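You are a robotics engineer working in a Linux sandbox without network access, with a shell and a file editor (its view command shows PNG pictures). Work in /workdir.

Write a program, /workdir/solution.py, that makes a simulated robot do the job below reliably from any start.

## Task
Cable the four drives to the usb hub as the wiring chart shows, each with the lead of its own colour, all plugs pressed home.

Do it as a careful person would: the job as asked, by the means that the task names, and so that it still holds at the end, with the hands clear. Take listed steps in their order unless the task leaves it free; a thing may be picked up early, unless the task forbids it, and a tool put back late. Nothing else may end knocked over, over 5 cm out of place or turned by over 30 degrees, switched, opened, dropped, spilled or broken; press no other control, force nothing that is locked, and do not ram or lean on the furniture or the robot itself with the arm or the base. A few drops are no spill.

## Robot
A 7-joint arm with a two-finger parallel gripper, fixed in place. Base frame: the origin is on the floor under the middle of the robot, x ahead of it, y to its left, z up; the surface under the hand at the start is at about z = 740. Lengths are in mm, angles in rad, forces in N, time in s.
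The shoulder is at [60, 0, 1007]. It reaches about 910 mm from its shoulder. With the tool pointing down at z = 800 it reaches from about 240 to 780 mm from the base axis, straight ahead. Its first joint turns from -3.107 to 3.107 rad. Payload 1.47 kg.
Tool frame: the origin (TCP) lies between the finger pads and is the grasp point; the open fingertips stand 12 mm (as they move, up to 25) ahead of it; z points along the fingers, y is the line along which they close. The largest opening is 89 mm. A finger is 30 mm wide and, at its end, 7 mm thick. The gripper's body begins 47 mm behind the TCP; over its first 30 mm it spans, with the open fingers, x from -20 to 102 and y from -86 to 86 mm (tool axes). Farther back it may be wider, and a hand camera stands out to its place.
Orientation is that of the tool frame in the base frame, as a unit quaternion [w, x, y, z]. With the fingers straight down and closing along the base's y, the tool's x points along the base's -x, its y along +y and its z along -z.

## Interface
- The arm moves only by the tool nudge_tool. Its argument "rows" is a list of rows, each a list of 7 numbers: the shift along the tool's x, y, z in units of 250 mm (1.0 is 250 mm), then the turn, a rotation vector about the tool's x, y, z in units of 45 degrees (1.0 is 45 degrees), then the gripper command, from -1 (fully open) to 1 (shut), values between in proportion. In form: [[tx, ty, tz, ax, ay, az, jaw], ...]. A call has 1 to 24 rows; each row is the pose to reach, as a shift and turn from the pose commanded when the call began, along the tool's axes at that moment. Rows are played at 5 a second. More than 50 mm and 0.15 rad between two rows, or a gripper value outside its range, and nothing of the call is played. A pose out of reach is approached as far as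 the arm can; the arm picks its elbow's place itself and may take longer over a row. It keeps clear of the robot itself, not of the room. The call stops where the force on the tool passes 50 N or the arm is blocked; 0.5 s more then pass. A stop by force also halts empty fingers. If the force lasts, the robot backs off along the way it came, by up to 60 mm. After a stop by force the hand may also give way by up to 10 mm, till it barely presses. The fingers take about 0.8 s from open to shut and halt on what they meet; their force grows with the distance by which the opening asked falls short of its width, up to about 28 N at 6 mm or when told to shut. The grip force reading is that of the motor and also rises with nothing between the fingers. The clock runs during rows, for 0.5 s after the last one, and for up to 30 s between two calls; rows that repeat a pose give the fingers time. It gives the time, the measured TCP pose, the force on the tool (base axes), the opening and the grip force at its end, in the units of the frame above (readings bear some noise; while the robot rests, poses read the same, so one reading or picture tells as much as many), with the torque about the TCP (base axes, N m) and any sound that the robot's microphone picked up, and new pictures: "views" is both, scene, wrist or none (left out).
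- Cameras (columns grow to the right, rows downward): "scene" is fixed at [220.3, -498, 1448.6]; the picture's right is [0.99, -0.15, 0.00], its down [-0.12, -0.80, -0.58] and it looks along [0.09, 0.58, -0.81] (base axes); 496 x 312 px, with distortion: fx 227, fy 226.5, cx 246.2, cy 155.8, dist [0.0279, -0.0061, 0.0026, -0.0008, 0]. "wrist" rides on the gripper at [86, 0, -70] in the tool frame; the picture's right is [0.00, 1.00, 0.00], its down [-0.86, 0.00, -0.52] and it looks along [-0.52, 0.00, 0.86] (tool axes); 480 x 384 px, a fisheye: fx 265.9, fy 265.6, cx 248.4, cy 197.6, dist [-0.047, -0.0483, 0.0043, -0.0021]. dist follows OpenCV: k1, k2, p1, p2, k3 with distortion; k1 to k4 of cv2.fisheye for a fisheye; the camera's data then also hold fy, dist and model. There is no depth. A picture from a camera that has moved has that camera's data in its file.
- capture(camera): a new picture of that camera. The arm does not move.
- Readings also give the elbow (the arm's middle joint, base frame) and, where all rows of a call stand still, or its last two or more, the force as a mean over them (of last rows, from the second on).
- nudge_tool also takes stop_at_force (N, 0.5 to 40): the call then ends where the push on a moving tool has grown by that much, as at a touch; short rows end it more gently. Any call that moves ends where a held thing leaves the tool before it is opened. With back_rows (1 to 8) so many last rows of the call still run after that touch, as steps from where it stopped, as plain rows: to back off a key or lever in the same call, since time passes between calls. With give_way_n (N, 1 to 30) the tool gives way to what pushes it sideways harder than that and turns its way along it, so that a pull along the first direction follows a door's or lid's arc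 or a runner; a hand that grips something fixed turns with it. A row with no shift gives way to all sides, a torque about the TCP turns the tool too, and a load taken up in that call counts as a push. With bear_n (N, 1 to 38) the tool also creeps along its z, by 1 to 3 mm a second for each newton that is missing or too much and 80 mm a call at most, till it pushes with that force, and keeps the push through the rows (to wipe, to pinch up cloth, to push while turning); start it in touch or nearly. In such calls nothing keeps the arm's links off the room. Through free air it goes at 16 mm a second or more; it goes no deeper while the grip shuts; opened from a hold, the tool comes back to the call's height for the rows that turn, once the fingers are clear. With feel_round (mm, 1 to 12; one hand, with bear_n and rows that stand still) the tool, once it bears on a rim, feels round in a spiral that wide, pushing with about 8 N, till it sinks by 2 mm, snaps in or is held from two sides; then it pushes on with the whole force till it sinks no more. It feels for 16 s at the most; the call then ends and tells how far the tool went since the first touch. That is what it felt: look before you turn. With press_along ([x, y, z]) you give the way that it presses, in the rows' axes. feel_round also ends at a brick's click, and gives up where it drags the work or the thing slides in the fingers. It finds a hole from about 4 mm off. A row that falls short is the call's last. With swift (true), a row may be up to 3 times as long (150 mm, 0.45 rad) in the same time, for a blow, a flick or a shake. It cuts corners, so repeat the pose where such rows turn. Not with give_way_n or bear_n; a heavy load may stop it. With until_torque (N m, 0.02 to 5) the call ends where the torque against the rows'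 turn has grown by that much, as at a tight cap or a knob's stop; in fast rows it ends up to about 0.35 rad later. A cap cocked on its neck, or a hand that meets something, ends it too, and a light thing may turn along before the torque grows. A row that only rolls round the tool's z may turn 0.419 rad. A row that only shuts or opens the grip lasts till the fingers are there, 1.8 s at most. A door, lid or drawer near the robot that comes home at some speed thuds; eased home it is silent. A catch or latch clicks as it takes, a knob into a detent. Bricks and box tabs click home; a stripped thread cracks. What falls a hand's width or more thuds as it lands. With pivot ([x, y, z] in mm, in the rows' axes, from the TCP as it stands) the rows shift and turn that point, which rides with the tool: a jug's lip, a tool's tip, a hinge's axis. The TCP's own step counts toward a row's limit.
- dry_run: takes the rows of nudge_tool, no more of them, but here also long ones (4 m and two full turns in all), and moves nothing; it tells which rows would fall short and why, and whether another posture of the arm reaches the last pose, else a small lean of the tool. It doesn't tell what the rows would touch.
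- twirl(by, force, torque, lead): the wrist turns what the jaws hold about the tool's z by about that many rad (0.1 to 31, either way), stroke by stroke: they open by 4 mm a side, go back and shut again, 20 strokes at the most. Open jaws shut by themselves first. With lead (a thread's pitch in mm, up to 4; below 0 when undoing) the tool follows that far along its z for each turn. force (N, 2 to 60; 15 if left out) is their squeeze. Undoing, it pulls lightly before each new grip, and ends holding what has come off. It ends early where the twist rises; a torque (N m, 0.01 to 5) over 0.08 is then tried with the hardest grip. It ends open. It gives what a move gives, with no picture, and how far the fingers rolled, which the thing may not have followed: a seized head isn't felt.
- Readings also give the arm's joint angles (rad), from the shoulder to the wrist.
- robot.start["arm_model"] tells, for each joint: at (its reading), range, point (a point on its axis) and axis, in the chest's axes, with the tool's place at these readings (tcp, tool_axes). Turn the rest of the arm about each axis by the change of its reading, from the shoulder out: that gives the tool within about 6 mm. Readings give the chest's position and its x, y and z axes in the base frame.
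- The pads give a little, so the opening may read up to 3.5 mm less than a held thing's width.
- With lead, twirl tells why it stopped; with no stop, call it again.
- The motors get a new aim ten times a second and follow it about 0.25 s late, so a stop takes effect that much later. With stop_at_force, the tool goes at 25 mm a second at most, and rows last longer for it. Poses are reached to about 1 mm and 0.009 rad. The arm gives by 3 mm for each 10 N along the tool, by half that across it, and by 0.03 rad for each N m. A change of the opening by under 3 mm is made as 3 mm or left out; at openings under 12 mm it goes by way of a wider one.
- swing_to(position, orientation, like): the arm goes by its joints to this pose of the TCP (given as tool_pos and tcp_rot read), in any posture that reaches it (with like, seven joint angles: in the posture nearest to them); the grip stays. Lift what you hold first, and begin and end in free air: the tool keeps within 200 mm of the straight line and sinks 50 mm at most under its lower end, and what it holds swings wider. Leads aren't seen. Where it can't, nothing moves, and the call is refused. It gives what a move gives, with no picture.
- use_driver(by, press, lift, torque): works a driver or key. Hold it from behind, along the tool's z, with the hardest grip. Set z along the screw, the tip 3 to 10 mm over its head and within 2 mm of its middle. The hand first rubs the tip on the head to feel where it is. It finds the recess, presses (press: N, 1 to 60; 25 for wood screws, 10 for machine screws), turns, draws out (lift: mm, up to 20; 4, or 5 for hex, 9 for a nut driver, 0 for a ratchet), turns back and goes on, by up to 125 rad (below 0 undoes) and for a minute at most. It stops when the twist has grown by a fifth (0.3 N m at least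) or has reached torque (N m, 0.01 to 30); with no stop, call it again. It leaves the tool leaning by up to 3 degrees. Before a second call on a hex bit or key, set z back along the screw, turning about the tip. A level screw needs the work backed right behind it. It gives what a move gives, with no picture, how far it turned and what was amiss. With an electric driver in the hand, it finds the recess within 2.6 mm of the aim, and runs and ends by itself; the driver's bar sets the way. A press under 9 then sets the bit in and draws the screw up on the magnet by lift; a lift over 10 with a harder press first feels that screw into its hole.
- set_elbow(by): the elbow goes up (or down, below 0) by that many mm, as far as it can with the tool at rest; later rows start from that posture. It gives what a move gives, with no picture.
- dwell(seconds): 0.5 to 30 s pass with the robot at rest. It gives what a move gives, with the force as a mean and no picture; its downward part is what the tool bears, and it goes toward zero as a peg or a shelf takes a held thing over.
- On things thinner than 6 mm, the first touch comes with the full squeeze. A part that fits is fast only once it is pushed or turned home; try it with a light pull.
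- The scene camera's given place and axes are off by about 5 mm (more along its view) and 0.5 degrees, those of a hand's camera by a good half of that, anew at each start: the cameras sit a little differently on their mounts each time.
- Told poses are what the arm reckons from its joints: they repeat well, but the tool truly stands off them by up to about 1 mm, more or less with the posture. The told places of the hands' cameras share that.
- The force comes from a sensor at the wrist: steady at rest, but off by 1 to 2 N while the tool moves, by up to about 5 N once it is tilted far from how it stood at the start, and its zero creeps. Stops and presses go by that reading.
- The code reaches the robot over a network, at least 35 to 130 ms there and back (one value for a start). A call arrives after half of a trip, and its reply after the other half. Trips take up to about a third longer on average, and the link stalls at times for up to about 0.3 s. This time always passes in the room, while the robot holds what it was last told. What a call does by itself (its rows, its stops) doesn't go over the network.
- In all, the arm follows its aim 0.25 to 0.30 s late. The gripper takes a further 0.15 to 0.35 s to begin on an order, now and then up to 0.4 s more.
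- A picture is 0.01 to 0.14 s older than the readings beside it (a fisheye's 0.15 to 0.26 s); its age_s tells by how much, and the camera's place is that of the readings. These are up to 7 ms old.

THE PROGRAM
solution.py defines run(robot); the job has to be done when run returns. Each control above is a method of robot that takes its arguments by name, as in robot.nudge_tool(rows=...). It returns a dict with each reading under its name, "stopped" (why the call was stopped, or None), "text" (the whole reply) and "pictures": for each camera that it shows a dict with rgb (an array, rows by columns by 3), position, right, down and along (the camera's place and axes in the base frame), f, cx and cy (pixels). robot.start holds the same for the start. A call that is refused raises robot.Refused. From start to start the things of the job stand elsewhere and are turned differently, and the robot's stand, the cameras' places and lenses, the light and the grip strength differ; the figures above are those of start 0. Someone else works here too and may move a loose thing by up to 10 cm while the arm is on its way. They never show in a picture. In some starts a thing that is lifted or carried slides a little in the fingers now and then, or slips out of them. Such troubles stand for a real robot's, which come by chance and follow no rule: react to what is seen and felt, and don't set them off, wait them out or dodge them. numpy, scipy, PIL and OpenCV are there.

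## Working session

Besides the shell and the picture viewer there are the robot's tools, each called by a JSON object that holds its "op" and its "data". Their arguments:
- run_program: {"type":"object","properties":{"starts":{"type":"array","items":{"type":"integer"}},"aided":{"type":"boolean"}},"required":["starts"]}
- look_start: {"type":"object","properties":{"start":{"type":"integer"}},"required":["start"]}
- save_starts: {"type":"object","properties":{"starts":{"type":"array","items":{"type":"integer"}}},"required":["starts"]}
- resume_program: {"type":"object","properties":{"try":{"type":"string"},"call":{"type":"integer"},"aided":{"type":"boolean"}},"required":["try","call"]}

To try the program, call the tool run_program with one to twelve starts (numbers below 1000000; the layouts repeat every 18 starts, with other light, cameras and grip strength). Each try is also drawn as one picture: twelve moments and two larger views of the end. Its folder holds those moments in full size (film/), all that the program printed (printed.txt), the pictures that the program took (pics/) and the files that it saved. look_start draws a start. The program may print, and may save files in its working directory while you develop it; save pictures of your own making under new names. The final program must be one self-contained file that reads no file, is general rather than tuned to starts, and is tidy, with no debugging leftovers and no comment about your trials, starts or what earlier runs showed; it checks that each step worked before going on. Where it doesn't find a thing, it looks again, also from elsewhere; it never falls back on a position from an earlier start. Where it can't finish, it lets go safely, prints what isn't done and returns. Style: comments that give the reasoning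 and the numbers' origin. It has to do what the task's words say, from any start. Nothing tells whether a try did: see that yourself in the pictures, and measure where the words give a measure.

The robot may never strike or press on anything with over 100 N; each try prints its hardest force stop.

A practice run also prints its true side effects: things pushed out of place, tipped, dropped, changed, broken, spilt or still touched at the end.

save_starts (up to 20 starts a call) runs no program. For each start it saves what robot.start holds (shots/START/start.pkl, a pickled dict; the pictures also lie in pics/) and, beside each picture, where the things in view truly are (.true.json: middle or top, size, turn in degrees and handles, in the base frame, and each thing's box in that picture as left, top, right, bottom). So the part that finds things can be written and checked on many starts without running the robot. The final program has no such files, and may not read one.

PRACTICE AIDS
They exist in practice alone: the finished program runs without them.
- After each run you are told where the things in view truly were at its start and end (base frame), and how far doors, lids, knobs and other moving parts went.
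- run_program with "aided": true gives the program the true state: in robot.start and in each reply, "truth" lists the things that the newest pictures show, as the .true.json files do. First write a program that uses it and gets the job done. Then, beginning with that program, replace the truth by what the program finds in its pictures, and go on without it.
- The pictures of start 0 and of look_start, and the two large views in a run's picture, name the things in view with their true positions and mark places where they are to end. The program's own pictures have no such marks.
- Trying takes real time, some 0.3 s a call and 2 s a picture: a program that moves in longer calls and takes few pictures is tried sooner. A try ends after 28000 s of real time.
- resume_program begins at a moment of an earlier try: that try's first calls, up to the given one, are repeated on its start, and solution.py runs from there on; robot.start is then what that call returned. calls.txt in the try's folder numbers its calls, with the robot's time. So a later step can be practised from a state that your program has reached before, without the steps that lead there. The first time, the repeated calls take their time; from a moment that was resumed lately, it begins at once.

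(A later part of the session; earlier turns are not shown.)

```bash
cd /workdir && cat src/e_plan.py
```

```text
# ---------------------------------------------------------------- planning

class Hold:
    """One way of holding a plug. `tool` is the hand's pose in the plug's axes. `roll` (quarter
    turns) picks the face that the hand comes from, and the fingers lean toward the tip by `lean`
    degrees. They take either the body, with their lowest corner level with its far face, or the
    neck, with that corner `depth` past the axis. The body slips at about 27 N, which some ports
    need and more; held by the neck, the plug bears on the fingers with its shoulders."""

    def __init__(self, lean, depth, camera_ahead, roll):
        self.lean, self.by_neck, self.camera_ahead, self.roll = lean, depth is not None, camera_ahead, roll
        self.width, height = (PLUG_THICK, PLUG_WIDTH) if roll % 2 else (PLUG_WIDTH, PLUG_THICK)
        self.opening = self.width + GRASP_PLAY
        along, rise = FINGER_HALF * np.cos(np.radians(lean)), FINGER_HALF * abs(np.sin(np.radians(lean)))
        self.cost = 0.01 * abs(lean - 50) + roll % 2
        if not camera_ahead:                        # it sees the plug from behind, the worse the more it leans
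            self.cost += 1 + 0.08 * max(lean, 0)
        if self.by_neck:
            def front(level_):                      # how far the fingertips reach forward up to a level
                return along * min((level_ + depth) / (rise + 1e-9) - 1, 1)

            self.width, back = NECK_WIDTH, SHELL + BODY + 1.5 + front(height / 2)
            self.contact = PLUG_LENGTH - back + front(0)
            self.cost += 0.2 * (NECK - self.contact) + 1.5 * (lean == 0)     # held square, the plug tilts most easily
        else:
            # The lowest corner is on the body, and the shell stays free to enter a port.
            back = max(SHELL + 1 + along, 28 - along) if lean >= 0 else 16 + along
            depth, self.contact = height / 2 - TIP_CLEARANCE, BODY
            self.cost += 3
        R = leaning(0, lean) if camera_ahead else leaning(np.pi, -lean)
        fingertips = np.array([-back, 0, rise - depth])
        self.tool = Pose(np.zeros(3), turn([roll * np.pi / 2, 0, 0])) @ Pose(fingertips - FINGER_TIP * R[:, 2], R)
        self.plug = self.tool.inverse()
        self.name = f"{'N' if self.by_neck else 'B'}{lean}/{depth:.0f}{'a' if camera_ahead else 'b'}{roll}"   # DBG
    def __repr__(self): return self.name   # DBG


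# Lean and depth: the deeper holds of the neck are for a plug whose cable has raised its tail.
HOLD_SHAPES = ([(lean, None) for lean in (-40, -20, 0, 15, 30, 40, 50)]
               + [(0, 3.8), (45, 3.8), (52, 3.8), (58, 3.8), (48, 8), (58, 8), (68, 8),
                  (15, 12), (22, 15), (30, 17.5), (38, 19.5), (45, 21), (60, 23.5)])
HOLDS = [hold for hold in (Hold(*shape, camera_ahead, roll) for shape in HOLD_SHAPES
                           for camera_ahead in (True, False) for roll in range(4)) if hold.contact > 3.4]
# A first plug's way down to its port: how far inside the free plug's landing place, how high over
# the table, and its dip. The free plug hangs 300 mm lower and 80 mm farther out. It stands on its
# tip at the second halt; the last 60 mm topple it and drag it onto its flat face.
LAYING = ((20, 380, 0.5), (20, 295, 0.7), (120, 200, 1.0))


@dataclasses.dataclass
class Step:
    """Take `plug` in `hold` at the stand `grasp` to the stand `goal`: its port in the row `name`, or
    without one a place on the table. A lead's first plug leaves the other end lying in the direction
    `away` from its port. Without a plug, the lead is fetched by its cable."""
    cost: float
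    colour: int
    plug: Pose = None
    hold: Hold = None
    grasp: Stand = None
    goal: Stand = None
    name: str = None
    away: np.ndarray = None


def cheapest(options):
    """The stand or step of least cost; None if none is possible."""
    return min((option for option in options if option and np.isfinite(option.cost)), key=lambda option: option.cost, default=None)


def stand_off(tool, distance=55):
    """Where the hand comes from to take a plug."""
    return tool.shifted(unit(UP - 2 * tool.z) * distance)


def jaws(tool, gap):
    """The ends of the fingers and the space between them."""
    return Box((-FINGER_HALF, -gap / 2 - 7, -20), (FINGER_HALF, gap / 2 + 7, FINGER_TIP), tool)


def bend_of(plug):
    """Where the stiff cable can first be taken as bent."""
    return plug.at(PLUG_TAIL - [25, 0, 0])


class Planner:
    """Weighs poses and ways by how near they bring the arm to what is on the bench."""

    def __init__(self, kinematics, bench):
        self.kinematics, self.bench = kinematics, bench
        self.dice = np.random.default_rng(0)
        self.laid = []                              # (colour, place) where plugs have been laid down before

    def _balls(self, postures, gap):
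        """The hand's, wrist's and forearm's balls from the TCP, for each posture, and their radii."""
        p, R, joints, _ = self.kinematics.forward(postures)
        hand = hand_balls(gap)
        links = np.stack([joints[:, 5] + share * (joints[:, 3] - joints[:, 5]) for share in (0, 0.3, 0.6, 1)], axis=1)
        return (np.concatenate([hand[:, :3] @ R.transpose(0, 2, 1), links - p[:, None]], axis=1),
                np.r_[hand[:, 3], 60, 60, 70, 70])

    def _gaps(self, centres, radii):
        """How far balls are from solid things, from the table and from cables."""
        cables = cKDTree(np.vstack(self.bench.cables)).query(centres, distance_upper_bound=70)[0]
        return self.bench.room(centres) - radii, centres[..., 2] - self.bench.table - radii, cables - radii

    def weigh(self, poses, gap, cable_cost=0.006):
        """A Stand for each pose; its cost is infinite where the arm cannot be there."""
        if not poses:
            return []
        postures, cost = self.kinematics.postures(poses)
        offsets, radii = self._balls(postures, gap)
        solid, table, cable = self._gaps(np.array([pose.p for pose in poses])[:, None] + offsets, radii)
        fingers = np.minimum(solid, table + 5)[:, :FINGER_BALLS].min(axis=1)    # they may touch the table
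        rest = np.minimum(solid, table)[:, FINGER_BALLS:].min(axis=1)
        cost += 0.3 * np.maximum(4 - fingers, 0) + 0.1 * np.maximum(15 - rest, 0)
        cost += cable_cost * np.maximum(6 - cable[:, FINGER_BALLS:], 0).sum(axis=1)
        cost[(fingers < -0.5) | (rest < 4)] = np.inf
        return [Stand(*entry) for entry in zip(poses, postures, cost, cable.min(axis=1))]

    def pick(self, poses, gap, extra_costs, limit=np.inf):
        """The best Stand for one of several poses in free air that would all serve. It keeps well
        clear of the cables, which catch in the fingers' knuckles."""
        stands = self.weigh(poses, gap, 0.03)
        for stand, extra in zip(stands, extra_costs):
            stand.cost += extra + 0.25 * max(0, 25 - stand.clearance)
        best = cheapest(stands)
        if not best or best.cost > limit:
            raise Trouble("a pose is out of reach")
        return best

    def beside(self, stand, pose):
        """The Stand for a pose near that of `stand`."""
        postures, _ = self.kinematics.solve(pose.p[None], pose.R[None], stand.posture[None], rounds=12)
        return Stand(pose, postures[0])

    def grasps(self, plug, colour, present=True):
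        """{hold: stand} for the holds in which a plug can be taken. Unless that is its `present` place,
        its own cable will lie otherwise than now."""
        holds = [hold for hold in HOLDS if (plug @ hold.tool).z[2] < -0.2 and abs((plug @ hold.tool).y[2]) < 0.75
                 and self.headroom(plug @ hold.tool, hold.opening, plug) > (-0.5 if hold.by_neck else -5)]
        own, cable = Box((-PLUG_LENGTH - 60, -15, -15), (5, 15, 15), plug), self.bench.cables[colour][:None if present else 0]
        strays = np.vstack([cable[own.distance(cable) > 0], self.bench.other_cables(colour)])
        near = cKDTree(cable[np.linalg.norm(cable - plug.p, axis=1) < 190])     # a push on this part tilts the plug
        found = {}
        for gap in sorted({hold.opening for hold in holds}):
            kind, balls = [hold for hold in holds if hold.opening == gap], hand_balls(gap)[FINGER_BALLS:]
            tools = [self.off_ground(plug @ hold.tool, gap, plug) for hold in kind]
            stands = self.weigh(tools + [stand_off(tool) for tool in tools], gap, 0.02)
            for hold, stand, before in zip(kind, stands, stands[len(kind):]):
                pinched = min(0.3 * np.sum(jaws(stand.pose, gap).distance(strays) < CABLE_RADIUS), 4)
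                pushed = np.clip(np.max(balls[:, 3] + CABLE_RADIUS - near.query(stand.pose.at(balls[:, :3]))[0]), 0, 12)
                raised = (stand.pose.p - (plug @ hold.tool).p)[2]
                stand.cost = max(stand.cost, before.cost) + pinched + 0.35 * pushed + 0.5 * raised
                if np.isfinite(stand.cost):
                    found[hold] = stand
        return found

    def off_ground(self, tool, gap, plug):
        """The pose, raised as far as is needed to keep the fingers off what lies under the plug."""
        return tool.shifted(UP * max(0, TIP_CLEARANCE - self.headroom(tool, gap, plug)))

    def headroom(self, tool, gap, plug):
        return jaws(tool, gap).corners()[:, 2].min() - self.bench.ground(plug.p)

    def winding(self, start, end, hold, anchor):
        """The cost of how far the cable, which runs to `anchor`, is wound round the hand once the
        plug has been carried from one stand to another."""
        sides = self.kinematics.forward(np.linspace(start.posture, end.posture, 8))[1][:, :, 1]
        backs = np.cross(sides, UP if hold.camera_ahead else -UP)
        leads = (anchor - np.linspace(start.pose.p, end.pose.p, 8)) * [1, 1, 0]
        angle = abs(np.unwrap(np.arctan2((leads * sides).sum(axis=1), (leads * backs).sum(axis=1)))[-1])
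        return 0.3 * angle + 2 * max(0, angle - 1.7) ** 2

    def seatings(self, colour, name, ways, holds):
        """Steps, so far without a grasp, that set a plug into its port in a row."""
        pairs = list(itertools.product(holds, ways))
        tools = [standing(self.bench.port(colour, name), way).shifted(-UP * SHELL) @ hold.tool for hold, way in pairs]
        return [Step(hold.cost + stand.cost, colour, hold=hold, goal=Stand(stand.pose.shifted(UP * SHELL), stand.posture), name=name)
                for (hold, _), stand in zip(pairs, self.weigh(tools, 12)) if stand.pose.z[2] < 0.05 and np.isfinite(stand.cost)]

    def next_seatings(self, colour):
        """The seatings for a lead's next plug. Those of a first plug also bear the cost of what they
        leave to do: the hand leans to one side of the bench and the free end lies on the other."""
        names = self.bench.open_ports(colour)
        seconds = [self.seatings(colour, name, (1, -1), HOLDS) for name in names]
        if len(names) == 1:
            return seconds[0]
        holds = [hold for hold in HOLDS if hold.by_neck and hold.camera_ahead and hold.lean >= 45 and not hold.roll]
        firsts = []
        for (name, later), side in itertools.product(zip(names, seconds[::-1]), (1, -1)):
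            cost, free = min(self.landings(colour, name, side), key=lambda landing: landing[0])
            second = self.insertion(later, self.grasps(free, colour, False), bend_of(standing(self.bench.port(colour, name))))
            away = level(heading_of(free.x))
            DBG2('   first', COLOURS[colour], name, side, round(cost, 1), away @ self.bench.site.R, second and (round(second.cost, 1), second.hold))
            firsts += [dataclasses.replace(step, cost=step.cost + cost + (second.cost if second else 12), away=away)
                       for step in self.seatings(colour, name, [-side], holds)]
        return firsts

    def landed(self, colour, name, away):
        """How the free plug lies when its lead arches from its port in a row in the direction `away`."""
        distance, dip = LANDING[name]
        plug = plug_at(self.bench.port(colour, name).p + distance * away, heading_of(away), dip)
        return plug.shifted(UP * (self.bench.table - lowest(plug)))

    def landings(self, colour, name, side):
        """(cost, pose) on one side for the free plug of a lead that is plugged into a row. They lie
        beside the hub, where the table is clear."""
        site = self.bench.site
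        skews = (np.arange(-60, 61, 30) - site.local(self.bench.port(colour, name).p)[1]) / LANDING[name][0]
        return self.rated(colour, name, [self.landed(colour, name, site.R @ unit([side * np.sqrt(max(1 - skew ** 2, 0.1)), skew, 0]))
                                         for skew in skews])

    def rated(self, colour, name, plugs):
        """(cost, pose) for poses of that free plug. Straight along the row the cable is not twisted,
        and it should pass clear of the finished leads."""
        bench, others = self.bench, cKDTree(self.bench.other_cables(colour)[:, :2])
        port = bench.port(colour, name)
        arches = [[bench.port(c, name).p for name in bench.rows] for c in range(4) if not bench.open_ports(c)]
        for plug in plugs:
            place = plug.at(PLUG_MIDDLE)
            away = level(heading_of(place - port.p))
            trail = np.linspace(port.p + 30 * away, place, 30)
            squeeze = min([np.hypot(*(trail - end).T[:2]).min() for arch in arches for end in arch], default=99)
            yield (4 * (away @ bench.site.y) ** 2 + 0.08 * max(0, 90 - bench.room(place + UP * 20))
                   + 0.05 * max(0, 40 - others.query(place[:2])[0]) + 0.15 * max(0, 15 - squeeze)
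                   + 4 * sum(crossing(port.p, place, *arch) for arch in arches)), plug

    def insertion(self, seatings, grasps, anchor):
        """The best Step that joins one of the grasps to one of the seatings, or None."""
        steps = [dataclasses.replace(step, cost=step.cost + grasps[step.hold].cost, grasp=grasps[step.hold])
                 for step in seatings if step.hold in grasps]
        for step in steps:
            if step.away is None:
                step.cost += self.winding(step.grasp, step.goal, step.hold, anchor)
            else:                                   # it is turned away from the robot as it is lifted; then the lead hangs free
                step.cost += 1 - (step.grasp.pose @ step.hold.plug).x @ self.bench.site.y
        return cheapest(steps)

    def twists(self, tool, port):
        """The angles by which there is room to turn the hand about a port."""
        found = [0.0]
        for side in (1, -1):
            angles = side * TWIST * np.arange(1, 5)
            stands = self.weigh([tool.turned(UP * angle, port.p) for angle in angles], NECK_WIDTH)
            found += angles[np.isfinite(np.cumsum([stand.cost for stand in stands]))].tolist()
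        return found

    def entries(self, colour, tool, port):
        """Shifts of the hand from `tool`, at which the tip is on the port, to places from which to go
        straight down; the best first. The tip would trap a cable that passes over the port, so it
        then goes down beside that cable and pushes it away sideways."""
        cables = port.local(self.bench.other_cables(colour))
        cables = cables[cables[:, 2] > -CABLE_RADIUS]

        def gaps(x, y):                             # from the shell to each point of cable, seen from above
            return np.linalg.norm(np.maximum(np.abs(cables[:, :2] - [x, y]) - SHELL_HALF, 0), axis=1)

        def entry(x, y):
            clear = np.sort(np.r_[gaps(x, y), [np.inf] * 3])[2]      # two points may be specks
            height = max(cables[np.minimum(gaps(0, 0), gaps(x, y)) < 15, 2] + 6, default=0) if clear < 15 or y else 0
            shift = port.R @ [x, y, np.clip(height, 2 * HOVER if y else HOVER, 90)]
            stand, = self.weigh([tool.shifted([*shift[:2], SKIM])], NECK_WIDTH)
            return stand.cost + max(0, (13 if y else 9) - clear) + 0.15 * np.hypot(x, y), shift.tolist()

        found = [entry(0, 0)] + [min(entry(x, side * y) for x in (0, -8, 8) for y in (14, 21, 28)) for side in (1, -1)]
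        DBG('  entries', [(round(cost, 1), (shift @ port.R).round().tolist()) for cost, shift in sorted(found)])
        return [np.array(shift) for cost, shift in sorted(found) if np.isfinite(cost)] or [UP * HOVER]

    def halts(self, step):
        """The stands by which a plug is carried. With a first plug the lead is lifted till it hangs,
        taken round the front of the hub, and let down so that its free end falls outward. A second
        plug goes over the lead's fixed end, so that the cable is not wound round other leads."""
        site, fixed = self.bench.site, self.bench.fixed_end(step.colour)

        def halt(place, heading, dip):
            home = unit((self.kinematics.shoulder - place) * [1, 1, 0])
            changes = list(itertools.product((0, -40, 40), (0, 45, 90), (0, -0.4, 0.4, -0.8, 0.8), (0, -0.35, 0.35, 0.7)))
            return self.pick([plug_at(place + UP * rise + home * nearer, heading + turned, dip + dipped) @ step.hold.tool
                              for rise, nearer, turned, dipped in changes], NECK_WIDTH, np.abs(changes) @ [0.02, 0.03, 2, 1])

        if step.away is not None:
            foot = np.array([*self.landed(step.colour, step.name, step.away).at(PLUG_MIDDLE)[:2], self.bench.table])
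            inward, x = heading_of(-step.away), site.local(step.plug.p)[0]
            sides = [np.sign(x), -np.sign(x)] if x * (step.away @ site.x) < 0 else [np.sign(x)]
            return ([halt(site.at([200 * side, 10, HANG]), heading_of(site.y), 0.45) for side in sides]
                    + [halt(foot - step.away * inside + UP * height, inward, dip) for inside, height, dip in LAYING])
        if not fixed or not step.name and (step.plug.p - fixed.p)[:2] @ (step.goal.pose.p - fixed.p)[:2] > 0:
            return []
        posture = 0.6 * step.grasp.posture + 0.4 * step.goal.posture
        R = self.kinematics.forward(posture[None])[1][0]
        tail = bend_of(fixed) + UP * 150 + 60 * unit((step.plug.p - fixed.p) * [1, 1, 0])
        places = tail - R @ bend_of(step.hold.plug) + np.outer((0, 25, 50, 75), unit(self.kinematics.shoulder - tail) - 0.5 * UP)
        postures, good = self.kinematics.solve(places, np.array([R] * len(places)), [posture] * len(places), rounds=16)
        return [Stand(Pose(place, R), q) for place, q in zip(places[good], postures[good])][:1]

    def brushes(self, start, end, gap):
        """Whether the hand comes near a raised cable on the straight way between two stands."""
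        offsets, radii = self._balls(np.linspace(start.posture, end.posture, 12), gap)
        points = np.vstack(self.bench.cables)
        raised = cKDTree(points[points[:, 2] > self.bench.table + 20])
        return np.min(raised.query(np.linspace(start.pose.p, end.pose.p, 12)[:, None] + offsets)[0] - radii) < 20

    def route(self, start, end, gap, hold=None, anchor=None, pull_cost=1.0):
        """Stands that lead from `start` to `end` over two corners, which are found by trying many.
        A held plug should stay within the cable's reach of `anchor`."""
        postures = np.linspace(start.posture, end.posture, 21)
        places, axes, joints, _ = self.kinematics.forward(postures)
        wrists = joints[:, 5] - places
        offsets, radii = self._balls(postures, gap)
        keep = np.r_[0:FINGER_BALLS:3, FINGER_BALLS:len(radii)]
        offsets, radii = offsets[:, keep], radii[keep]
        if hold:
            offsets = np.concatenate([offsets, hold.plug.at([[-5, 0, 0], PLUG_MIDDLE]) @ axes.transpose(0, 2, 1)], axis=1)
            radii = np.r_[radii, 8, 9]
        ends = np.array([[*start.pose.p, 0], [*end.pose.p, 20]])        # place, and index of the posture

        def costs(corners):
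            knots = np.concatenate([np.broadcast_to(ends[:1], (len(corners), 1, 4)), corners,
                                    np.broadcast_to(ends[1:], (len(corners), 1, 4))], axis=1)
            legs = np.diff(knots, axis=1)
            way = (knots[:, :-1, None] + legs[:, :, None] * np.linspace(0.125, 1, 8)[:, None]).reshape(len(knots), -1, 4)
            strides = np.repeat(np.linalg.norm(legs * [1, 1, 1, 6], axis=2), 8, axis=1) / 8
            turned = np.rint(way[..., 3]).astype(int)
            solid, table, cable = self._gaps(way[:, :, None, :3] + offsets[turned], radii)
            room = np.minimum(solid, table).min(axis=2)
            cost = 0.3 + 0.05 * np.maximum(22 - room, 0) ** 2 + 0.03 * np.maximum(15 - cable, 0).sum(axis=2)
            stretch = np.linalg.norm(way[..., :3] + wrists[turned] - self.kinematics.shoulder, axis=2)
            cost += 0.02 * (stretch - np.clip(stretch, 200, 620)) ** 2      # beyond, the elbow is folded or straight
            cost = (cost * strides).sum(axis=1) + 500 * np.maximum(6 - room.min(axis=1), 0)
            if anchor is not None:
                lead = way[..., :3] + (axes @ bend_of(hold.plug))[turned] - anchor
                swept = self._gaps(anchor + lead[:, :, None] * np.array([0.3, 0.5, 0.7, 0.9])[:, None], 0)[2]
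                cost += (0.03 * np.maximum(22 - swept, 0).sum(axis=2) * strides).sum(axis=1)
                span = np.linalg.norm(lead, axis=2)
                cost += pull_cost * np.maximum(span.max(axis=1) - np.maximum(CABLE_REACH, span[:, -1]), 0) ** 2
            return cost, room.min(axis=1)

        straight = np.linspace(*ends, 4)[1:3]
        if costs(straight[None])[0][0] < 0.3 * np.linalg.norm((ends[1] - ends[0]) * [1, 1, 1, 6]) + 5:
            return [end]
        tries = np.array([straight] + [[[*ends[0, :2], z, 0], [*ends[1, :2], z, 20]]
                                       for z in self.bench.table + np.arange(80, 360, 30)])
        for spread in (70, 50, 30, 15):
            tries = np.concatenate([tries, tries[self.dice.integers(len(tries), size=60)]
                                    + self.dice.normal(size=(60, 2, 4)) * spread * [1, 1, 0.7, 0.1]])
            tries[..., 3] = np.sort(np.clip(np.rint(tries[..., 3]), 0, 20))
            tries = tries[np.argsort(costs(tries)[0])[:6]]
        for corners, room in zip(tries, costs(tries)[1]):
            turned = corners[:, 3].astype(int)
            solved, good = self.kinematics.solve(corners[:, :3], axes[turned], postures[turned], rounds=16)
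            if good.all() and room > 0:
                DBG('  route', self.bench.site.local(corners[:, :3]).round().tolist(), turned, round(room), costs(corners[None])[0].round())
                return [Stand(Pose(p, R), q) for p, R, q in zip(corners[:, :3], axes[turned], solved)] + [end]
        raise Trouble("no free way was found for the arm")

    def resting_places(self, colour, now, anchor):
        """(cost, pose) of places where a plug, which is `now` elsewhere, would stay as it is laid down."""
        site, others = self.bench.site, cKDTree(self.bench.other_cables(colour)[:, :2])
        for name in self.bench.rows:
            if (colour, name) in self.bench.seated:
                # The cable keeps a bow that it has been given, so it is surest to swing it round as it is.
                swung = [plug_at(now.at(PLUG_MIDDLE), heading_of(now.x), np.arcsin(-now.x[2])).turned(UP * angle, anchor)
                         for angle in np.radians(range(20, 360, 20)) if lowest(now) < self.bench.table + 3]
                swung = [plug.shifted(UP * (self.bench.table - lowest(plug))) for plug in swung if -70 < site.local(plug.p)[1] < 150]
                return [*self.rated(colour, name, swung),
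                        *((cost + 2, plug) for side in (1, -1) for cost, plug in self.landings(colour, name, side))]
        places = []
        for x, y, heading in itertools.product(range(-240, 241, 20), range(-40, 221, 20), np.radians(range(0, 360, 20))):
            if abs(x) >= 140:                       # beside the hub and the drives, where the leads lay
                plug = plug_at(site.at([x, y, PLUG_THICK / 2]), heading_of(site.x) + heading)
                reach = bend_of(plug) - anchor
                kink = abs(wrap(heading_of(plug.x) - heading_of(reach)))         # it would spring back from that
                slack = CABLE_REACH - np.linalg.norm(reach)
                if slack > 0 and kink < 1.2:
                    crowd = max(0, 40 - others.query(plug.at(PLUG_MIDDLE)[:2])[0])
                    places.append((0.08 * crowd + kink ** 2 + 0.01 * slack, plug))
        return sorted(places, key=lambda place: place[0])[:150:3]

    def staging(self, colour, now, seatings, grasps, anchor):
        """The best Step that lays a plug down where it can then be taken for one of the seatings, or None."""
        holds = [hold for hold in grasps if not hold.by_neck]
        steps = []
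        for cost, plug in self.resting_places(colour, now, anchor):
            cost += 3 * sum(c == colour and np.linalg.norm(place - plug.p) < 45 for c, place in self.laid)
            later = self.insertion(seatings, self.grasps(plug, colour, False), anchor)
            tools = [plug @ Pose(UP * (PLUG_WIDTH - PLUG_THICK) / 2 * (hold.roll % 2), turn([-hold.roll * np.pi / 2, 0, 0]))
                     @ hold.tool for hold in holds if later]
            steps += [Step(cost + later.cost + grasps[hold].cost + stand.cost + 0.01 * abs(hold.lean)
                           + self.winding(grasps[hold], stand, hold, anchor), colour, hold=hold, grasp=grasps[hold], goal=stand)
                      for hold, stand in zip(holds, self.weigh(tools, PLUG_WIDTH + GRASP_PLAY)) if np.isfinite(stand.cost)]
        return cheapest(steps)

    def cable_pieces(self, colour, root):
        """(place, direction, length of cable from `root`) for clear, fairly level pieces of a lead."""
        cable, places, tangents = self.bench.cables[colour], [root], [UP]
        for point in cable:
            patch = cable[np.linalg.norm(cable - point, axis=1) < 12]
            place = patch.mean(axis=0)
            if len(patch) >= 10 and np.linalg.norm(places - place, axis=1).min() > 10:
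                _, spread, axes = np.linalg.svd(patch - place, full_matrices=False)
                if spread[1] < 0.5 * spread[0]:
                    places.append(place)
                    tangents.append(axes[0])
        lengths, before = shortest_path(minimum_spanning_tree(distance_matrix(places, places)), directed=False,
                                        indices=0, return_predecessors=True)
        return [(place, tangent * np.sign(tangent @ (place - places[i])), length)
                for place, tangent, length, i in zip(places, tangents, lengths, before) if abs(tangent[2]) < 0.75]

    def fetching(self, colour):
        """How to draw a lead out to the side by its cable: the stands at which the hand pinches it,
        passes over the bench, and lets go."""
        bench, site, fixed = self.bench, self.bench.site, self.bench.fixed_end(colour)
        root = fixed.at(PLUG_TAIL) if fixed else site.at([0, 90, 50])
        ways = []
        for (place, tangent, length), turned, ahead in itertools.product(
                self.cable_pieces(colour, root), np.radians([0, 30, -30, 180, 150, -150]), (1, -1)):
            radius, out = min(0.8 * length, CABLE_REACH) if fixed else CABLE_REACH, site.R @ level(turned)
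            goal = root + radius * out
            R = leaning(heading_of(ahead * tangent), 0)
            pinch = self.off_ground(Pose(place + UP * (FINGER_TIP - 10), R), CABLE_GAP, Pose(place, R))
            cost = (0.05 * max(0, 210 - abs(site.local(goal)[0])) + 0.01 * np.linalg.norm(goal - place) + 2 * self.dice.random()
                    + np.sum(jaws(pinch, CABLE_GAP).distance(bench.other_cables(colour)) < CABLE_RADIUS))
            top = root + UP * radius if fixed else (place + goal) / 2 + UP * 150
            if radius > 80 and -30 < site.local(goal)[1] < 130:
                ways.append((cost, pinch, top, Pose(goal + UP * 20, leaning(heading_of(ahead * out), 0))))
        plans = [(cost + start.cost + end.cost + 0.5 * np.abs(start.posture - end.posture).max(), start, top, end)
                 for (cost, _, top, _), start, end in zip(ways, *(self.weigh([way[k] for way in ways], CABLE_GAP) for k in (1, 3)))]
        cost, start, top, end = min(plans, key=lambda plan: plan[0], default=[np.inf] * 4)
        if cost > 15:                               # as where another lead lies between the fingers
            raise Trouble(f"the {COLOURS[colour]} lead cannot be taken")
        halfway = (start.posture + end.posture) / 2
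        DBG('FETCH', COLOURS[colour], round(cost, 1), site.local(start.pose.p), site.local(end.pose.p))
        return start, self.beside(Stand(None, halfway), Pose(top + UP * 15, self.kinematics.forward(halfway[None])[1][0])), end
```

```bash
cd /workdir && sed -n 1,270p src/f_job.py
```

```text
# ---------------------------------------------------------------- the job

# Outlooks round the bench: the camera's place in site axes, the tool's heading and its lean.
SURVEY = [((-220, 0, 300), 90, 30), ((-160, 190, 300), 90, 15), ((0, 150, 380), 90, 15),
          ((160, 190, 300), 90, 15), ((220, 0, 300), 90, 30), ((0, -20, 380), 90, 30)]
# Where the tip is tried, in mm along and across the row, and at how many twists. A port's mouth
# catches it from 1.5 mm off.
PECKS = ((0, 0, 9), (2.2, 0, 7), (-2.2, 0, 7), (0, -2, 5), (0, 2, 5))
PRESSES = ((22, 0), (32, 1.6), (42, 3.3))           # N, and how far the tip must have sunk before; ports take 11 to 39 N
MOST_STEPS = 40                                     # about ten are needed when all goes well


class Peck:
    """One try at a port, on whose mouth the plug's tip should stand with the hand at `aim`."""

    def __init__(self, arm, port, aim):
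        self.arm, self.port, self.aim = arm, port, aim
        self.twist = 0.0
        self.depths = {}                            # for each twist, how far a light push sank the tip
        self.free = self.touched = None             # the force reading before the touch, and the hand's pose at it

    def seat(self, twists, count):
        """Gives whether the plug went home; if not, it is lifted again."""
        arm = self.arm
        arm.snapped = False
        self.touch_down()
        self.search(twists, count)
        arm.ease()
        if arm.snapped:
            return True
        if not arm.shift(UP * (self.aim.p[2] + 6 - arm.pose.p[2]), step=1.5, stop_at_force=4) or self.sunk() < 3:
            return False
        # It withstands a light pull, so it is in the port. Unheard, it is home if it is all the way in.
        home = self.press(PRESSES[-1][0]) and self.sunk() > SHELL - 1
        arm.ease()
        return arm.snapped or home

    def touch_down(self):
        arm, aim = self.arm, self.aim
        arm.reach(Pose([*aim.p[:2], max(aim.p[2] + SKIM, arm.pose.p[2])], aim.R))
        self.free = arm.force
        arm.touch(aim.p - UP * 10 - arm.pose.p)
        DBG('    touch', (arm.pose.p - aim.p) @ self.port.R, 'free', self.free)
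        self.touched = Pose([*arm.pose.p[:2], min(arm.pose.p[2], aim.p[2])], aim.R)    # any higher, it was a cable

    def sunk(self):
        return self.touched.p[2] - self.arm.pose.p[2]

    def blocked(self):
        """Whether the tip stays so high that a cable must lie under it."""
        return len(self.depths) > 2 and max(self.depths.values()) < -1.2

    def twisted(self):
        return self.touched.turned(UP * self.twist, self.port.p)

    def press(self, force):
        straight = self.arm.push(force, self.free, self.twisted().p)
        DBG('    ', force, 'sink', round(self.sunk(), 1), (self.arm.force - self.free) @ self.port.R, self.arm.gap, self.arm.snapped)
        return straight

    def search(self, twists, count):
        """The plug may sit rolled in the fingers, so it is tried at up to `count` twists till the
        mouth catches it, and then at those round the twist that let it sink deepest."""
        arm, depths = self.arm, self.depths
        while self.press(12) and not arm.snapped:
            depths[self.twist] = self.sunk()
            deepest, rim = max(depths, key=depths.get), np.clip(min(depths.values()), -0.8, 0.3)
            if self.sunk() > max(rim + 0.6, depths[deepest] - 0.5):
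                for force, depth in PRESSES:
                    if arm.snapped or self.sunk() < rim + depth or not self.press(force):
                        break
            caught = depths[deepest] > rim + 1.1    # a tip on the rim does not sink so far
            middle = deepest if caught else 0.0
            left = [twist for twist in twists if twist not in depths
                    and (abs(twist - middle) < 2.5 * TWIST if caught else len(depths) < count)]
            if arm.snapped or not left or self.blocked():
                return
            below = -UP * (self.sunk() + 2)         # twisted under more than a light push, the tip walks off
            arm.move(self.twisted().shifted(below), step=8)
            self.twist = min(left, key=lambda twist: abs(twist - middle) + 0.1 * abs(twist) + 0.01 * abs(twist - self.twist))
            DBG('    twist', round(self.twist, 2))
            arm.move(self.twisted().shifted(below))


class Job:
    def __init__(self, robot):
        self.robot, self.arm, self.kinematics = robot, Arm(robot), Kinematics(robot.start)
        self.mount = np.zeros(6)
        self.bench = self.planner = None
        self.brushed = np.zeros(3)                  # where the hand last was close to a raised cable
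        self.tried = [collections.Counter() for _ in COLOURS]       # so that what has not helped is not chosen again and again

    # -- moving and looking

    def here(self):
        return Stand(self.arm.pose, self.arm.joints)

    def swing(self, stand, laden=False):
        """Go straight to a stand. `laden` with a lead, or where one may have caught on the hand, go
        slowly and by feel: the hub slides at a pull of about 10 N, and a hanging plug must not be set swinging."""
        arm, planner = self.arm, self.planner

        def wary(goal):
            return laden or np.linalg.norm(arm.pose.p - self.brushed) < 120 or planner.brushes(self.here(), goal, arm.gap)

        for station in self.kinematics.stations(self.here(), stand, 0.8 if wary(stand) else np.inf):
            before, force = arm.pose, arm.force
            if planner.brushes(self.here(), station, arm.gap):
                self.brushed = before.p
            stopped = arm.creep_to(station) if wary(station) else arm.swing_to(station)
            if stopped or np.linalg.norm(arm.force) > max(8, np.linalg.norm(force) + 3):       # more than a tilt explains
                DBG('  PULL', arm.force, stopped, self.bench.site.local(arm.pose.p))
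                arm.move(before, stop_at_force=10)
                raise Trouble(f"a move ended early ({stopped or 'something held the hand back'})")
            if np.linalg.norm(arm.pose.p - station.pose.p) > 25:
                raise Trouble("a pose was not reached")

    def travel(self, stand, **carrying):
        for halt in self.planner.route(self.here(), stand, self.arm.gap, **carrying):
            self.swing(halt, bool(carrying))

    def picture(self):
        view = View(self.robot.capture(camera="wrist")["pictures"]["wrist"], self.mount)
        if self.bench and self.bench.chart:
            self.bench.shade(view, self.arm.pose, self.arm.gap)
        return view

    def look(self, place, heading, lean):
        """A picture from about `place` (site axes), with the tool's heading and lean in degrees."""
        site = self.bench.site
        ahead = heading_of(site.x) + np.radians(heading)
        eye, wanted = site.at(place), leaning(ahead, lean)
        sight = leaning(ahead, lean - 25)[:, 2]     # about the picture's middle; it keeps pointing at the same spot
        changes = list(itertools.product((0, -50, 50), (0, -50, -100, 50, 100), (0, 50), (0, -35, 35)))
        poses = []
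        for *shift, turned in changes:
            R = turn(np.cross(site.R @ shift, sight) / place[2]) @ turn(sight * np.radians(turned)) @ wanted
            poses.append(Pose(eye + site.R @ shift - R @ CAMERA_AT, R))
        return self.look_from(self.planner.pick(poses, FULL_GAP, 0.01 * np.abs(changes).sum(axis=1)))

    def look_from(self, stand):
        self.travel(stand)
        if self.arm.gap < FULL_GAP - 5:
            self.arm.grip(FULL_GAP)                 # open fingers hide least
        return self.picture()

    def look_round(self, outlooks):
        """Pictures from those of the outlooks that can be reached."""
        views = []
        for outlook in outlooks:
            try:
                views.append(self.look(*outlook))
            except Trouble as trouble:
                DBG('TROUBLE look', outlook, trouble)
                print(f"A view was left out: {trouble}.")
        if len(views) <= len(outlooks) / 2:
            raise Trouble("too few of the places to look from were reached")
        return views

    # -- getting to know the bench

    def set_rows(self, rows):
        self.bench = Bench(rows)
        self.planner = Planner(self.kinematics, self.bench)

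    def find_bench(self, aside):
        """Find the hub and the drives, calibrate the hand camera on their ports, and read the
        chart. `aside` shifts the first looks, for another try."""
        scene = View(self.robot.capture(camera="scene")["pictures"]["scene"])
        score, bank = find_bank(scene, Pose.flat([200, 0, TABLE_Z + DRIVE_SIZE[2]], 0), 650, range(-180, 0, 15))
        if score < 0.3:
            raise Trouble("the drives were not seen")
        self.set_rows({"hub": Pose(bank.at([0, -110, HUB_SIZE[2] - DRIVE_SIZE[2]]), bank.R), "bank": bank})
        overview = self.look((aside, 70, 340), 90, 20)
        _, bank = find_bank(overview, bank, 100, range(-20, 21, 4))
        _, hub = find_hub(overview, self.bench.rows["hub"], 120, range(-24, 25, 3))
        bank_score, bank = find_marks(overview, bank, PORTS, 20, range(-12, 13))
        hub_score, hub = find_marks(overview, hub, PORTS, 5, range(-3, 4))
        DBG('scores', np.round([score, bank_score, hub_score], 2).tolist())
        if min(bank_score, hub_score) < 0.35:
            raise Trouble("the ports were not seen")
        self.set_rows({"hub": hub, "bank": bank})
        chart_views = self.look_round([((x + aside, 130, 400), 90, 55) for x in (90, 0, -90)])
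        # The mount shows in views from opposite headings, from near and far, and at the picture's rim.
        views = [overview] + self.look_round([((0, 50, 270), 180, 25), ((-150, 50, 210), 180, -20),
                                              ((150, 50, 210), 0, -20), ((0, 50, 270), 0, 25)])
        rise = self.feel_hub_top() - hub.p[2]
        views.append(self.picture())
        round_views = self.look_round(SURVEY)
        self.mount, rows, miss = calibrate(views + round_views, {name: row.shifted(UP * rise) for name, row in self.bench.rows.items()})
        DBG('calibrated', self.mount, round(miss, 2), 'rise', round(rise, 1))
        if miss > 1:
            raise Trouble("the views of the ports do not agree")
        for view in chart_views:
            view.remount(self.mount)
        self.set_rows(rows)
        self.bench.note_prints(round_views)
        self.bench.read_drives(overview)
        self.bench.chart, self.bench.port_of["hub"] = read_chart(chart_views, rows["bank"])

    def feel_hub_top(self):
        """Its height by a light touch, which is surer than the pictures' depth."""
        hub = self.bench.rows["hub"]
        self.arm.grip(PLUG_WIDTH)
        poses = [Pose(hub.at([0, -15, FINGER_TIP + 12]), leaning(heading_of(hub.x) + turned, 0)) for turned in (1.0, 1.5, 2.0)]
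        self.travel(self.planner.pick(poses, PLUG_WIDTH, [0, 0, 0]))
        if not self.arm.touch(-UP * 24):
            raise Trouble("the hub's top was not felt")
        top = self.arm.pose.p[2] - FINGER_TIP
        self.arm.shift(UP * 20)
        self.arm.grip(FULL_GAP)
        return top

    def survey(self, elsewhere):
        """Look at the whole bench from all round and note where everything is now. If the free
        end of a lead that has been begun is not seen, look again from other places."""
        bench = self.bench
        first = int(np.argmin([np.linalg.norm(bench.site.at(place) - self.arm.pose.p) for place, _, _ in SURVEY]))
        views = self.look_round([(place + elsewhere * self.planner.dice.uniform(-50, 50, 3) * [1, 1, 0], *angles)
                                 for place, *angles in SURVEY[first:] + SURVEY[:first]])
        bench.update(views, self.arm.pops)
        self.arm.pops = 0
        DBG_SURVEY(self, views)
        if not elsewhere and any(len(bench.open_ports(c)) == 1 and not bench.plugs[c] for c in range(4)):
            self.survey(True)
            return
        for colour in range(4):
            if len(bench.open_ports(colour)) == 1 and bench.plugs[colour]:
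                bench.plugs[colour] = [self.inspect(bench.plugs[colour][0], colour, views)]

    def inspect(self, plug, colour, views):
        """The pose of a plug that its arched cable may have tilted and rolled. Only low views from its
        sides show that well; they are taken through the open fingers, 50 degrees off the tool's axis."""
        middle, near = plug.at(PLUG_MIDDLE), []
        changes = list(itertools.product((0, -0.4, 0.4, -0.8, 0.8), (0, -10, -20), (0, -10, 8), (0, 40, 80)))
        for side in (1, -1):
            poses = []
            for turned, steeper, wider, farther in changes:
                heading = heading_of(plug.x) + side * np.pi / 2 + turned
                R = leaning(heading, wider - steeper - 15)
                poses.append(Pose(middle - leaning(heading, -65 - steeper)[:, 2] * (200 + farther) - R @ CAMERA_AT, R))
            try:
                near.append(self.look_from(self.planner.pick(poses, FULL_GAP, np.abs(changes) @ [1, 0.06, 0.01, 0.01], 3)))
            except Trouble as trouble:
                DBG('TROUBLE inspect', trouble)
                print(f"A view was left out: {trouble}.")
        match = self.bench.pin_down(PlugFit(near + views, colour, middle), plug) if near else None
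        DBG('  inspected', len(near), match and (round(match.overlap, 2), DBG_PLUG(match.plug, colour, 8)))
        return match.plug if match and match.overlap > 0.55 else plug

    # -- handling a plug

    def take(self, plug, colour, hold, stand):
        """Grip a plug about in the given hold. Gives its pose in the hand."""
        def tool():
            return self.planner.off_ground(plug @ hold.tool, hold.opening, plug)

        self.arm.grip(hold.opening)
        self.travel(self.planner.beside(stand, stand_off(stand.pose)))
        plug = self.sight_plug(plug, colour, True) if self.bench.resting(plug) else self.sight_twice(plug, colour)
        before = plug
        for distance in (28, 10):                   # nearer pictures tell more
            self.approach(stand_off(tool(), distance))
            plug = self.sight_plug(plug, colour)
        if plug.x[2] < -0.5 or plug.x[2] < -0.1 and np.linalg.norm(plug.p - before.p) > 3:
            plug = self.sight_twice(plug, colour)   # the hand may have pushed the cable, which tilts the plug
        goal = tool()
        self.approach(goal.shifted(UP * 1.5))
        if self.planner.headroom(goal, hold.opening, plug) < 2:
            # Touching the table tells just how deep the plug will sit in the fingers.
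```

```bash
cd /workdir && sed -n 271,520p src/f_job.py
```

```text
            self.arm.touch(goal.p - UP * 6 - self.arm.aim.p)
            DBG('  touched', self.arm.pose.p - goal.p)
            rise = UP * np.clip(self.planner.headroom(self.arm.pose, hold.opening, plug), -2, 2)
            goal, plug = goal.shifted(rise), plug.shifted(rise)
        self.arm.reach(goal)
        seen = self.sight_plug(plug, colour)
        pinch = PLUG_TAIL + [NECK / 2, 0, 0] if hold.by_neck else PLUG_MIDDLE
        moved = seen.at(pinch) - plug.at(pinch)
        self.arm.reach(goal.shifted(moved))
        self.arm.grip(0)
        held = self.arm.pose.inverse() @ plug.shifted(moved)
        DBG('  gripped', self.arm.gap, DBG_HELD(self.arm.pose @ held, colour))
        self.check_grip(hold)
        self.bench.cables[colour] = np.zeros((0, 3))
        return Pose(held.p * [1, 0, 1], hold.plug.R)        # the pads centre and square it

    def approach(self, goal):
        if self.arm.move(goal, step=5, stop_at_force=6) and np.linalg.norm(self.arm.pose.p - goal.p) > 2.5:
            raise Trouble("the hand met something")

    def sight_plug(self, plug, colour, needed=False):
        """Where the plug is now. One picture shows no depth, so its height and tilt are kept. Near
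        the fingers it may be hidden; unless a sight is `needed`, it is then taken to have stayed."""
        fit = PlugFit([self.picture()], colour, plug.at(PLUG_MIDDLE))
        if not needed and not fit.shows(plug):
            DBG('  hidden')
            return plug
        return self.confirmed(fit.refine(fit.nearest(plug), np.eye(3)[:2], UP), colour)

    def sight_twice(self, plug, colour):
        """The plug's place and tilt, from rolling the hand to either side."""
        middle, views = self.arm.aim, []
        for angle in (0.35, -0.35):
            self.approach(middle @ Pose(np.zeros(3), turn(UP * angle)))
            views.append(self.picture())
        self.approach(middle)
        fit, ground = PlugFit(views, colour, plug.at(PLUG_MIDDLE)), self.bench.ground(plug.p) if self.bench.resting(plug) else None
        starts = [fit.nearest(plug.turned(angle * level(heading_of(plug.x) + np.pi / 2), plug.p)) for angle in (0, -0.35)]
        return self.confirmed(max(fit.refine(start, np.eye(3), [start.y, start.z], ground) for start in starts), colour)

    @staticmethod
    def confirmed(match, colour):
        DBG('  close', round(match.overlap, 2), DBG_PLUG(match.plug, colour))
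        if match.overlap < 0.42:                    # a bare cable scores under 0.3, a plug seen end-on about 0.5
            raise Trouble(f"the {COLOURS[colour]} plug was not where it had been seen")
        return match.plug

    def check_grip(self, hold):
        if abs(self.arm.gap - hold.width) > GRIP_PLAY:
            raise Trouble(f"the fingers are {self.arm.gap:.0f} mm apart, not {hold.width:.0f} mm as on a plug")

    def carry(self, step, halts, goal, least_gap):
        """Lift the held plug and take it by the halts to the stand `goal`."""
        arm = self.arm
        tied, anchor = bool(self.bench.fixed_end(step.colour)), self.anchor(step.plug, step.colour)
        stopped = arm.shift(unit(2 * UP - arm.pose.z) * 30, step=4, stop_at_force=6)
        if stopped:
            raise Trouble(f"the {COLOURS[step.colour]} lead was not lifted ({stopped})")
        for stand in [*halts, goal]:
            if step.away is not None:               # the lead hangs, and at last lies where it was let down
                at_port = np.linalg.norm(stand.pose.p - step.goal.pose.p) < 50
                anchor = bend_of(self.planner.landed(step.colour, step.name, step.away)) if at_port else None
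            self.travel(stand, hold=step.hold, anchor=anchor, pull_cost=1.0 if tied else 0.1)
            if arm.gap < least_gap:
                raise Trouble(f"the {COLOURS[step.colour]} plug slipped: the fingers are {arm.gap:.0f} mm apart")
            DBG_CARRY(self, step)

    def lay_down(self, step, halts, stand):
        self.carry(step, halts, self.planner.beside(stand, stand.pose.shifted(UP * 25)), CABLE_RADIUS)
        self.arm.touch(-UP * 27, step=3)
        self.arm.shift(UP * 1.5)

    def put_back(self, step, halts):
        """Take a lead back the way it came. Failing that, lower it where it is rather than drop it."""
        arm = self.arm
        passed = np.argmin([np.linalg.norm(stand.pose.p - arm.pose.p) for stand in [step.grasp, *halts, step.goal]])
        try:
            self.lay_down(step, halts[:passed][::-1], step.grasp)
        except Trouble as trouble:
            DBG('TROUBLE put back', trouble)
            print(f"The lead was not put back: {trouble}.")
            if arm.gap > CABLE_RADIUS:
                arm.shift(-UP * max(arm.pose.p[2] - self.bench.ground(arm.pose.p) - 80, 1), stop_at_force=4)

    def fetch(self, colour):
        """Draw a lead out to the side by its cable, for a plug that is hidden or cannot be taken."""
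        pinch, top, end = self.planner.fetching(colour)
        self.arm.grip(CABLE_GAP)
        self.travel(self.planner.beside(pinch, stand_off(pinch.pose)))
        self.approach(pinch.pose.shifted(UP * 4))
        self.arm.touch(pinch.pose.p - self.arm.aim.p)
        self.arm.grip(0)
        if self.arm.gap < CABLE_RADIUS:
            raise Trouble(f"the {COLOURS[colour]} cable was missed")
        self.swing(top, True)
        self.swing(end, True)

    def insert(self, step, halts, held):
        """Set the held plug into its port and press it till it snaps home."""
        arm, port = self.arm, self.bench.port(step.colour, step.name)
        tool = step.goal.pose @ step.hold.plug @ held.inverse()
        entry, *spares = self.planner.entries(step.colour, tool, port)
        self.carry(step, halts, self.planner.beside(step.goal, tool.shifted(entry)), step.hold.width - GRIP_PLAY)
        self.approach(tool.shifted([*entry[:2], SKIM]))
        twists = self.planner.twists(tool.shifted(-UP * SHELL), port)
        pecks = list(PECKS[:None if step.hold.by_neck else 3])      # each try tilts a plug that is held by its body
        while pecks:
            along, across, count = pecks[0]
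            # A tip that is off along the row is so in part because the plug is tilted in the fingers.
            peck = Peck(arm, port, tool.turned(-port.y * along / 80, port.p).shifted(port.R @ [along, across, 0]))
            DBG('  peck', along, across, count, round(min(twists), 2), round(max(twists), 2))
            arm.move(peck.aim.shifted(UP * SKIM), step=4, stop_at_force=5)
            self.check_grip(step.hold)
            if peck.seat(twists, count):
                self.bench.seated.add((step.colour, step.name))
                return
            DBG_SHOT()
            if peck.blocked() and spares:           # let the cable spring up, and come down elsewhere
                entry = spares.pop(0)
                DBG('  BLOCKED', entry @ port.R)
                for shift in (UP * entry[2], entry, [*entry[:2], SKIM]):
                    self.approach(tool.shifted(shift))
            else:
                pecks.pop(0)
        raise Trouble(f"the {COLOURS[step.colour]} plug did not go home")

    def let_go(self):
        """Open a little, back out the way the hand points, and rise over the cables. Where one of
        them holds the hand down, give it slack and slide out from under it."""
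        arm = self.arm
        if arm.gap < PLUG_WIDTH + 4:
            arm.grip(PLUG_WIDTH + 6)
        height = self.bench.table + CABLE_TOP + FINGER_TIP
        if arm.pose.p[2] > height - 30:
            return
        arm.shift(-arm.pose.z * 70, step=5, stop_at_force=6)
        low, ahead = arm.pose, unit(np.cross(arm.pose.y, UP))
        for aside in (0 * UP, ahead, -ahead, low.y, -low.y):
            arm.move(low.shifted(60 * aside), step=5, stop_at_force=6)
            if not arm.shift(UP * max(height - arm.pose.p[2], 1), step=8, stop_at_force=6):
                return
            DBG('  withdrawn: held down', arm.force, self.bench.site.local(arm.pose.p))
            arm.shift(UP * (low.p[2] - arm.pose.p[2]), step=8, stop_at_force=10)

    # -- choosing what to do

    def anchor(self, plug, colour):
        """Where the lead's other end is."""
        others = [other for other in [self.bench.fixed_end(colour), *self.bench.plugs[colour]] if other and other is not plug]
        return bend_of(others[0]) if others else bend_of(plug) - plug.x * CABLE_REACH

    def step_for(self, colour, bound):
        """The best next step for a lead. Laying a plug down elsewhere first is slow to plan, so that
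        is only looked into where it might cost less than `bound` and the other steps."""
        bench, planner, tried = self.bench, self.planner, self.tried[colour]
        begun = bool(bench.fixed_end(colour))
        bias = -18 * begun + 1.5 * tried["any"]     # finish a lead before the next one lands on it
        best = Step(bias + (14 if begun else 25) + 3 * tried["fetch"], colour)
        seatings = planner.next_seatings(colour) if bench.plugs[colour] else []
        plugs = [(plug, planner.grasps(plug, colour)) for plug in bench.plugs[colour][:2 - begun]]
        for _, grasps in plugs:
            for hold, grasp in grasps.items():
                grasp.cost += 1.5 * tried[hold]
        for staged, (plug, grasps) in itertools.product((False, True), plugs):
            extra = bias + staged * (3 + 3 * begun + 2 * tried["stage"])
            if grasps and extra + cheapest(grasps.values()).cost + 2 * staged < min(bound, best.cost):
                anchor = self.anchor(plug, colour)
                step = planner.staging(colour, plug, seatings, grasps, anchor) if staged else planner.insertion(seatings, grasps, anchor)
                DBG2('  option', COLOURS[colour], staged, bench.site.local(plug.p).round(), step and (round(step.cost + extra, 1), step.hold, step.name))
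                if step and step.cost + extra < best.cost:
                    best = dataclasses.replace(step, cost=step.cost + extra, plug=plug)
        return best

    def choose(self):
        best = None
        for colour in sorted(range(4), key=lambda c: len(self.bench.open_ports(c))):
            if self.bench.open_ports(colour) and (not best or best.cost > 0):
                best = cheapest([best, self.step_for(colour, best.cost if best else np.inf)])
        return best

    def advance(self):
        step = self.choose()
        colour, tried = step.colour, self.tried[step.colour]
        tried.update(["any", step.hold, step.name or ("stage" if step.plug else "fetch")])
        if not step.plug:
            DBG('DO', COLOURS[colour], 'Fetch - fetch way 0')
            self.fetch(colour)
            return
        DBG('DO', COLOURS[colour], step.name or 'Stage', step.hold, 'direct', round(step.cost, 1), 'way', round((step.goal.pose @ step.hold.plug).z @ self.bench.site.x))
        halts = self.planner.halts(step)
        held = self.take(step.plug, colour, step.hold, step.grasp)
        try:
            if step.name:
                self.insert(step, halts, held)
                tried.clear()
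            else:
                self.planner.laid.append((colour, (step.goal.pose @ step.hold.plug).p))
                self.lay_down(step, halts, step.goal)
                tried["any"] -= 1
        except Trouble:
            if self.arm.gap > CABLE_RADIUS:         # the lead is still in the fingers
                self.put_back(step, halts)
            raise

    def get_ready(self):
        for aside in (0, -60, 60, 0):
            try:
                return self.find_bench(aside)
            except Trouble as trouble:
                DBG('TROUBLE', trouble)
                print(f"Looking again: {trouble}.")
                if self.bench:
                    self.let_go()
                self.bench = None
        return None

    def work(self):
        self.get_ready()
        if not self.bench:
            print("Not done: the hub, the drives and the chart were not found, so nothing was plugged in.")
            return
        worked = True
        for steps_left in range(MOST_STEPS, -1, -1):
            try:
                self.survey(elsewhere=not worked)
                if len(self.bench.seated) == 8 or not steps_left:
                    break
                self.advance()
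                worked = True
            except Trouble as trouble:
                DBG('TROUBLE', trouble, trouble.__context__ or '')
                DBG_SHOT()
                print(f"Trying again: {trouble}.")
                worked = False
            self.let_go()
        self.let_go()
        missing = [f"{COLOURS[colour]} lead to the {name}" for colour in range(4) for name in self.bench.open_ports(colour)]
        print(f"Not done: {', '.join(missing)}." if missing else "All eight plugs are home.")


def run(robot):
    Job(robot).work()
```

```bash
cd /workdir && cat dev/show.sh; W=170 dev/show.sh 031_start30 130 230 | head -60; echo; W=170 dev/show.sh 031_start43 70 145 | head -50
```

```text
#!/bin/bash
# show.sh RUN [from] [to] : condensed log
for f in /workdir/runs/$1*/dbg.txt; do echo "== $(basename $(dirname $f))"; awk -v a=${2:-0} -v b=${3:-99999} '{n=substr($1,2)+0} (n>=a && n<=b) || $1 !~ /^\[/' $f | grep -vE "^\[[0-9]+\]     [rgyb] | route |chart " | grep -E "${G:-.}" | sed -E 's/ +/ /g; s/\[ /[/g' | cut -c1-${W:-150}; done
== 031_start30
[136] inspected 2 (0.76, 'dip6 roll2')
[136] DO blue bank N45/4a0 direct -15.9 way 1
[143] close 0.93 dip6 roll2
[145] close 0.93 dip6 roll2
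[147] close 0.94 dip6 roll2
[150] close 0.94 dip6 roll2
[154] gripped 6.1 
[154] entries [(0.2, [0.0, 0.0, 20.0]), (2.3, [0.0, 14.0, 40.0]), (2.3, [-0.0, -14.0, 40.0])]
[162] peck 0 0 9 -0.48 0.48
[165] touch [0.2 0. -0.7] free [-3.7 -3.2 0.9]
[167] 12 sink 0.5 [-1. 2.3 11.1] 5.6 False
[168] twist 0.12
[170] 12 sink -0.2 [-0.1 1. 11. ] 5.6 False
[171] twist -0.12
[174] 12 sink 0.1 [0.7 2.3 12.3] 5.1 False
[175] twist -0.24
[177] 12 sink -0.5 [1.4 1.3 10.9] 4.5 False
[178] twist 0.24
[181] 12 sink -0.7 [1.1 2.2 12.5] 4.0 False
[184] peck 2.2 0 7 -0.48 0.48
[193] TROUBLE the fingers are 4 mm apart, not 6 mm as on a plug 
[218] SURVEY t 342.1 hub [290.4 365.3 787.8] -43.3 bank [391. 467.3 829.8] ['bh']
[225] inspected 2 (0.78, 'dip17 roll4')
[225] DO blue bank N30/18a0 direct -15.4 way 1
[230] close 0.94 dip17 roll4

== 031_start43
[72] SURVEY t 85.3 hub [378.9 47.8 788.7] -92.9 bank [510.9 36.6 830.7] []
[72] DO yellow bank N45/4a0 direct 3.9 way 1
[81] close 0.93 dip-0 roll0
[83] close 0.93 dip-0 roll0
[85] close 0.94 dip-0 roll0
[87] touched [-0.3 -0.9 -0.8]
[91] close 0.94 dip-0 roll0
[95] gripped 6.1 
[95] entries [(0.2, [0.0, 0.0, 20.0]), (2.3, [0.0, 14.0, 40.0]), (2.3, [-0.0, -14.0, 40.0])]
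[108] elbow [0.3 -0. -0.4 2.2 0.6 1.2 1.1] [-0.1 -0. -0. 2.2 0.6 1.2 1.1]
[110] elbow [0.2 0.1 -0.5 2.3 0.9 1.2 0.8] [-0.3 0.1 0. 2.3 0.8 1.2 0.8]
[112] peck 0 0 9 -0.48 0.48
[117] touch [-0.3 -0. 0.4] free [-2.3 -0.7 0.4]
[119] 12 sink 2.6 [-0.2 0.9 11. ] 4.2 False
[122] peck 2.2 0 7 -0.48 0.48
[127] elbow [0. -0.1 0.5 1.8 -0. 1.4 2. ] [0.6 -0.1 0. 1.8 -0.1 1.4 2. ]
[139] TROUBLE the fingers are 3 mm apart, not 6 mm as on a plug 
```

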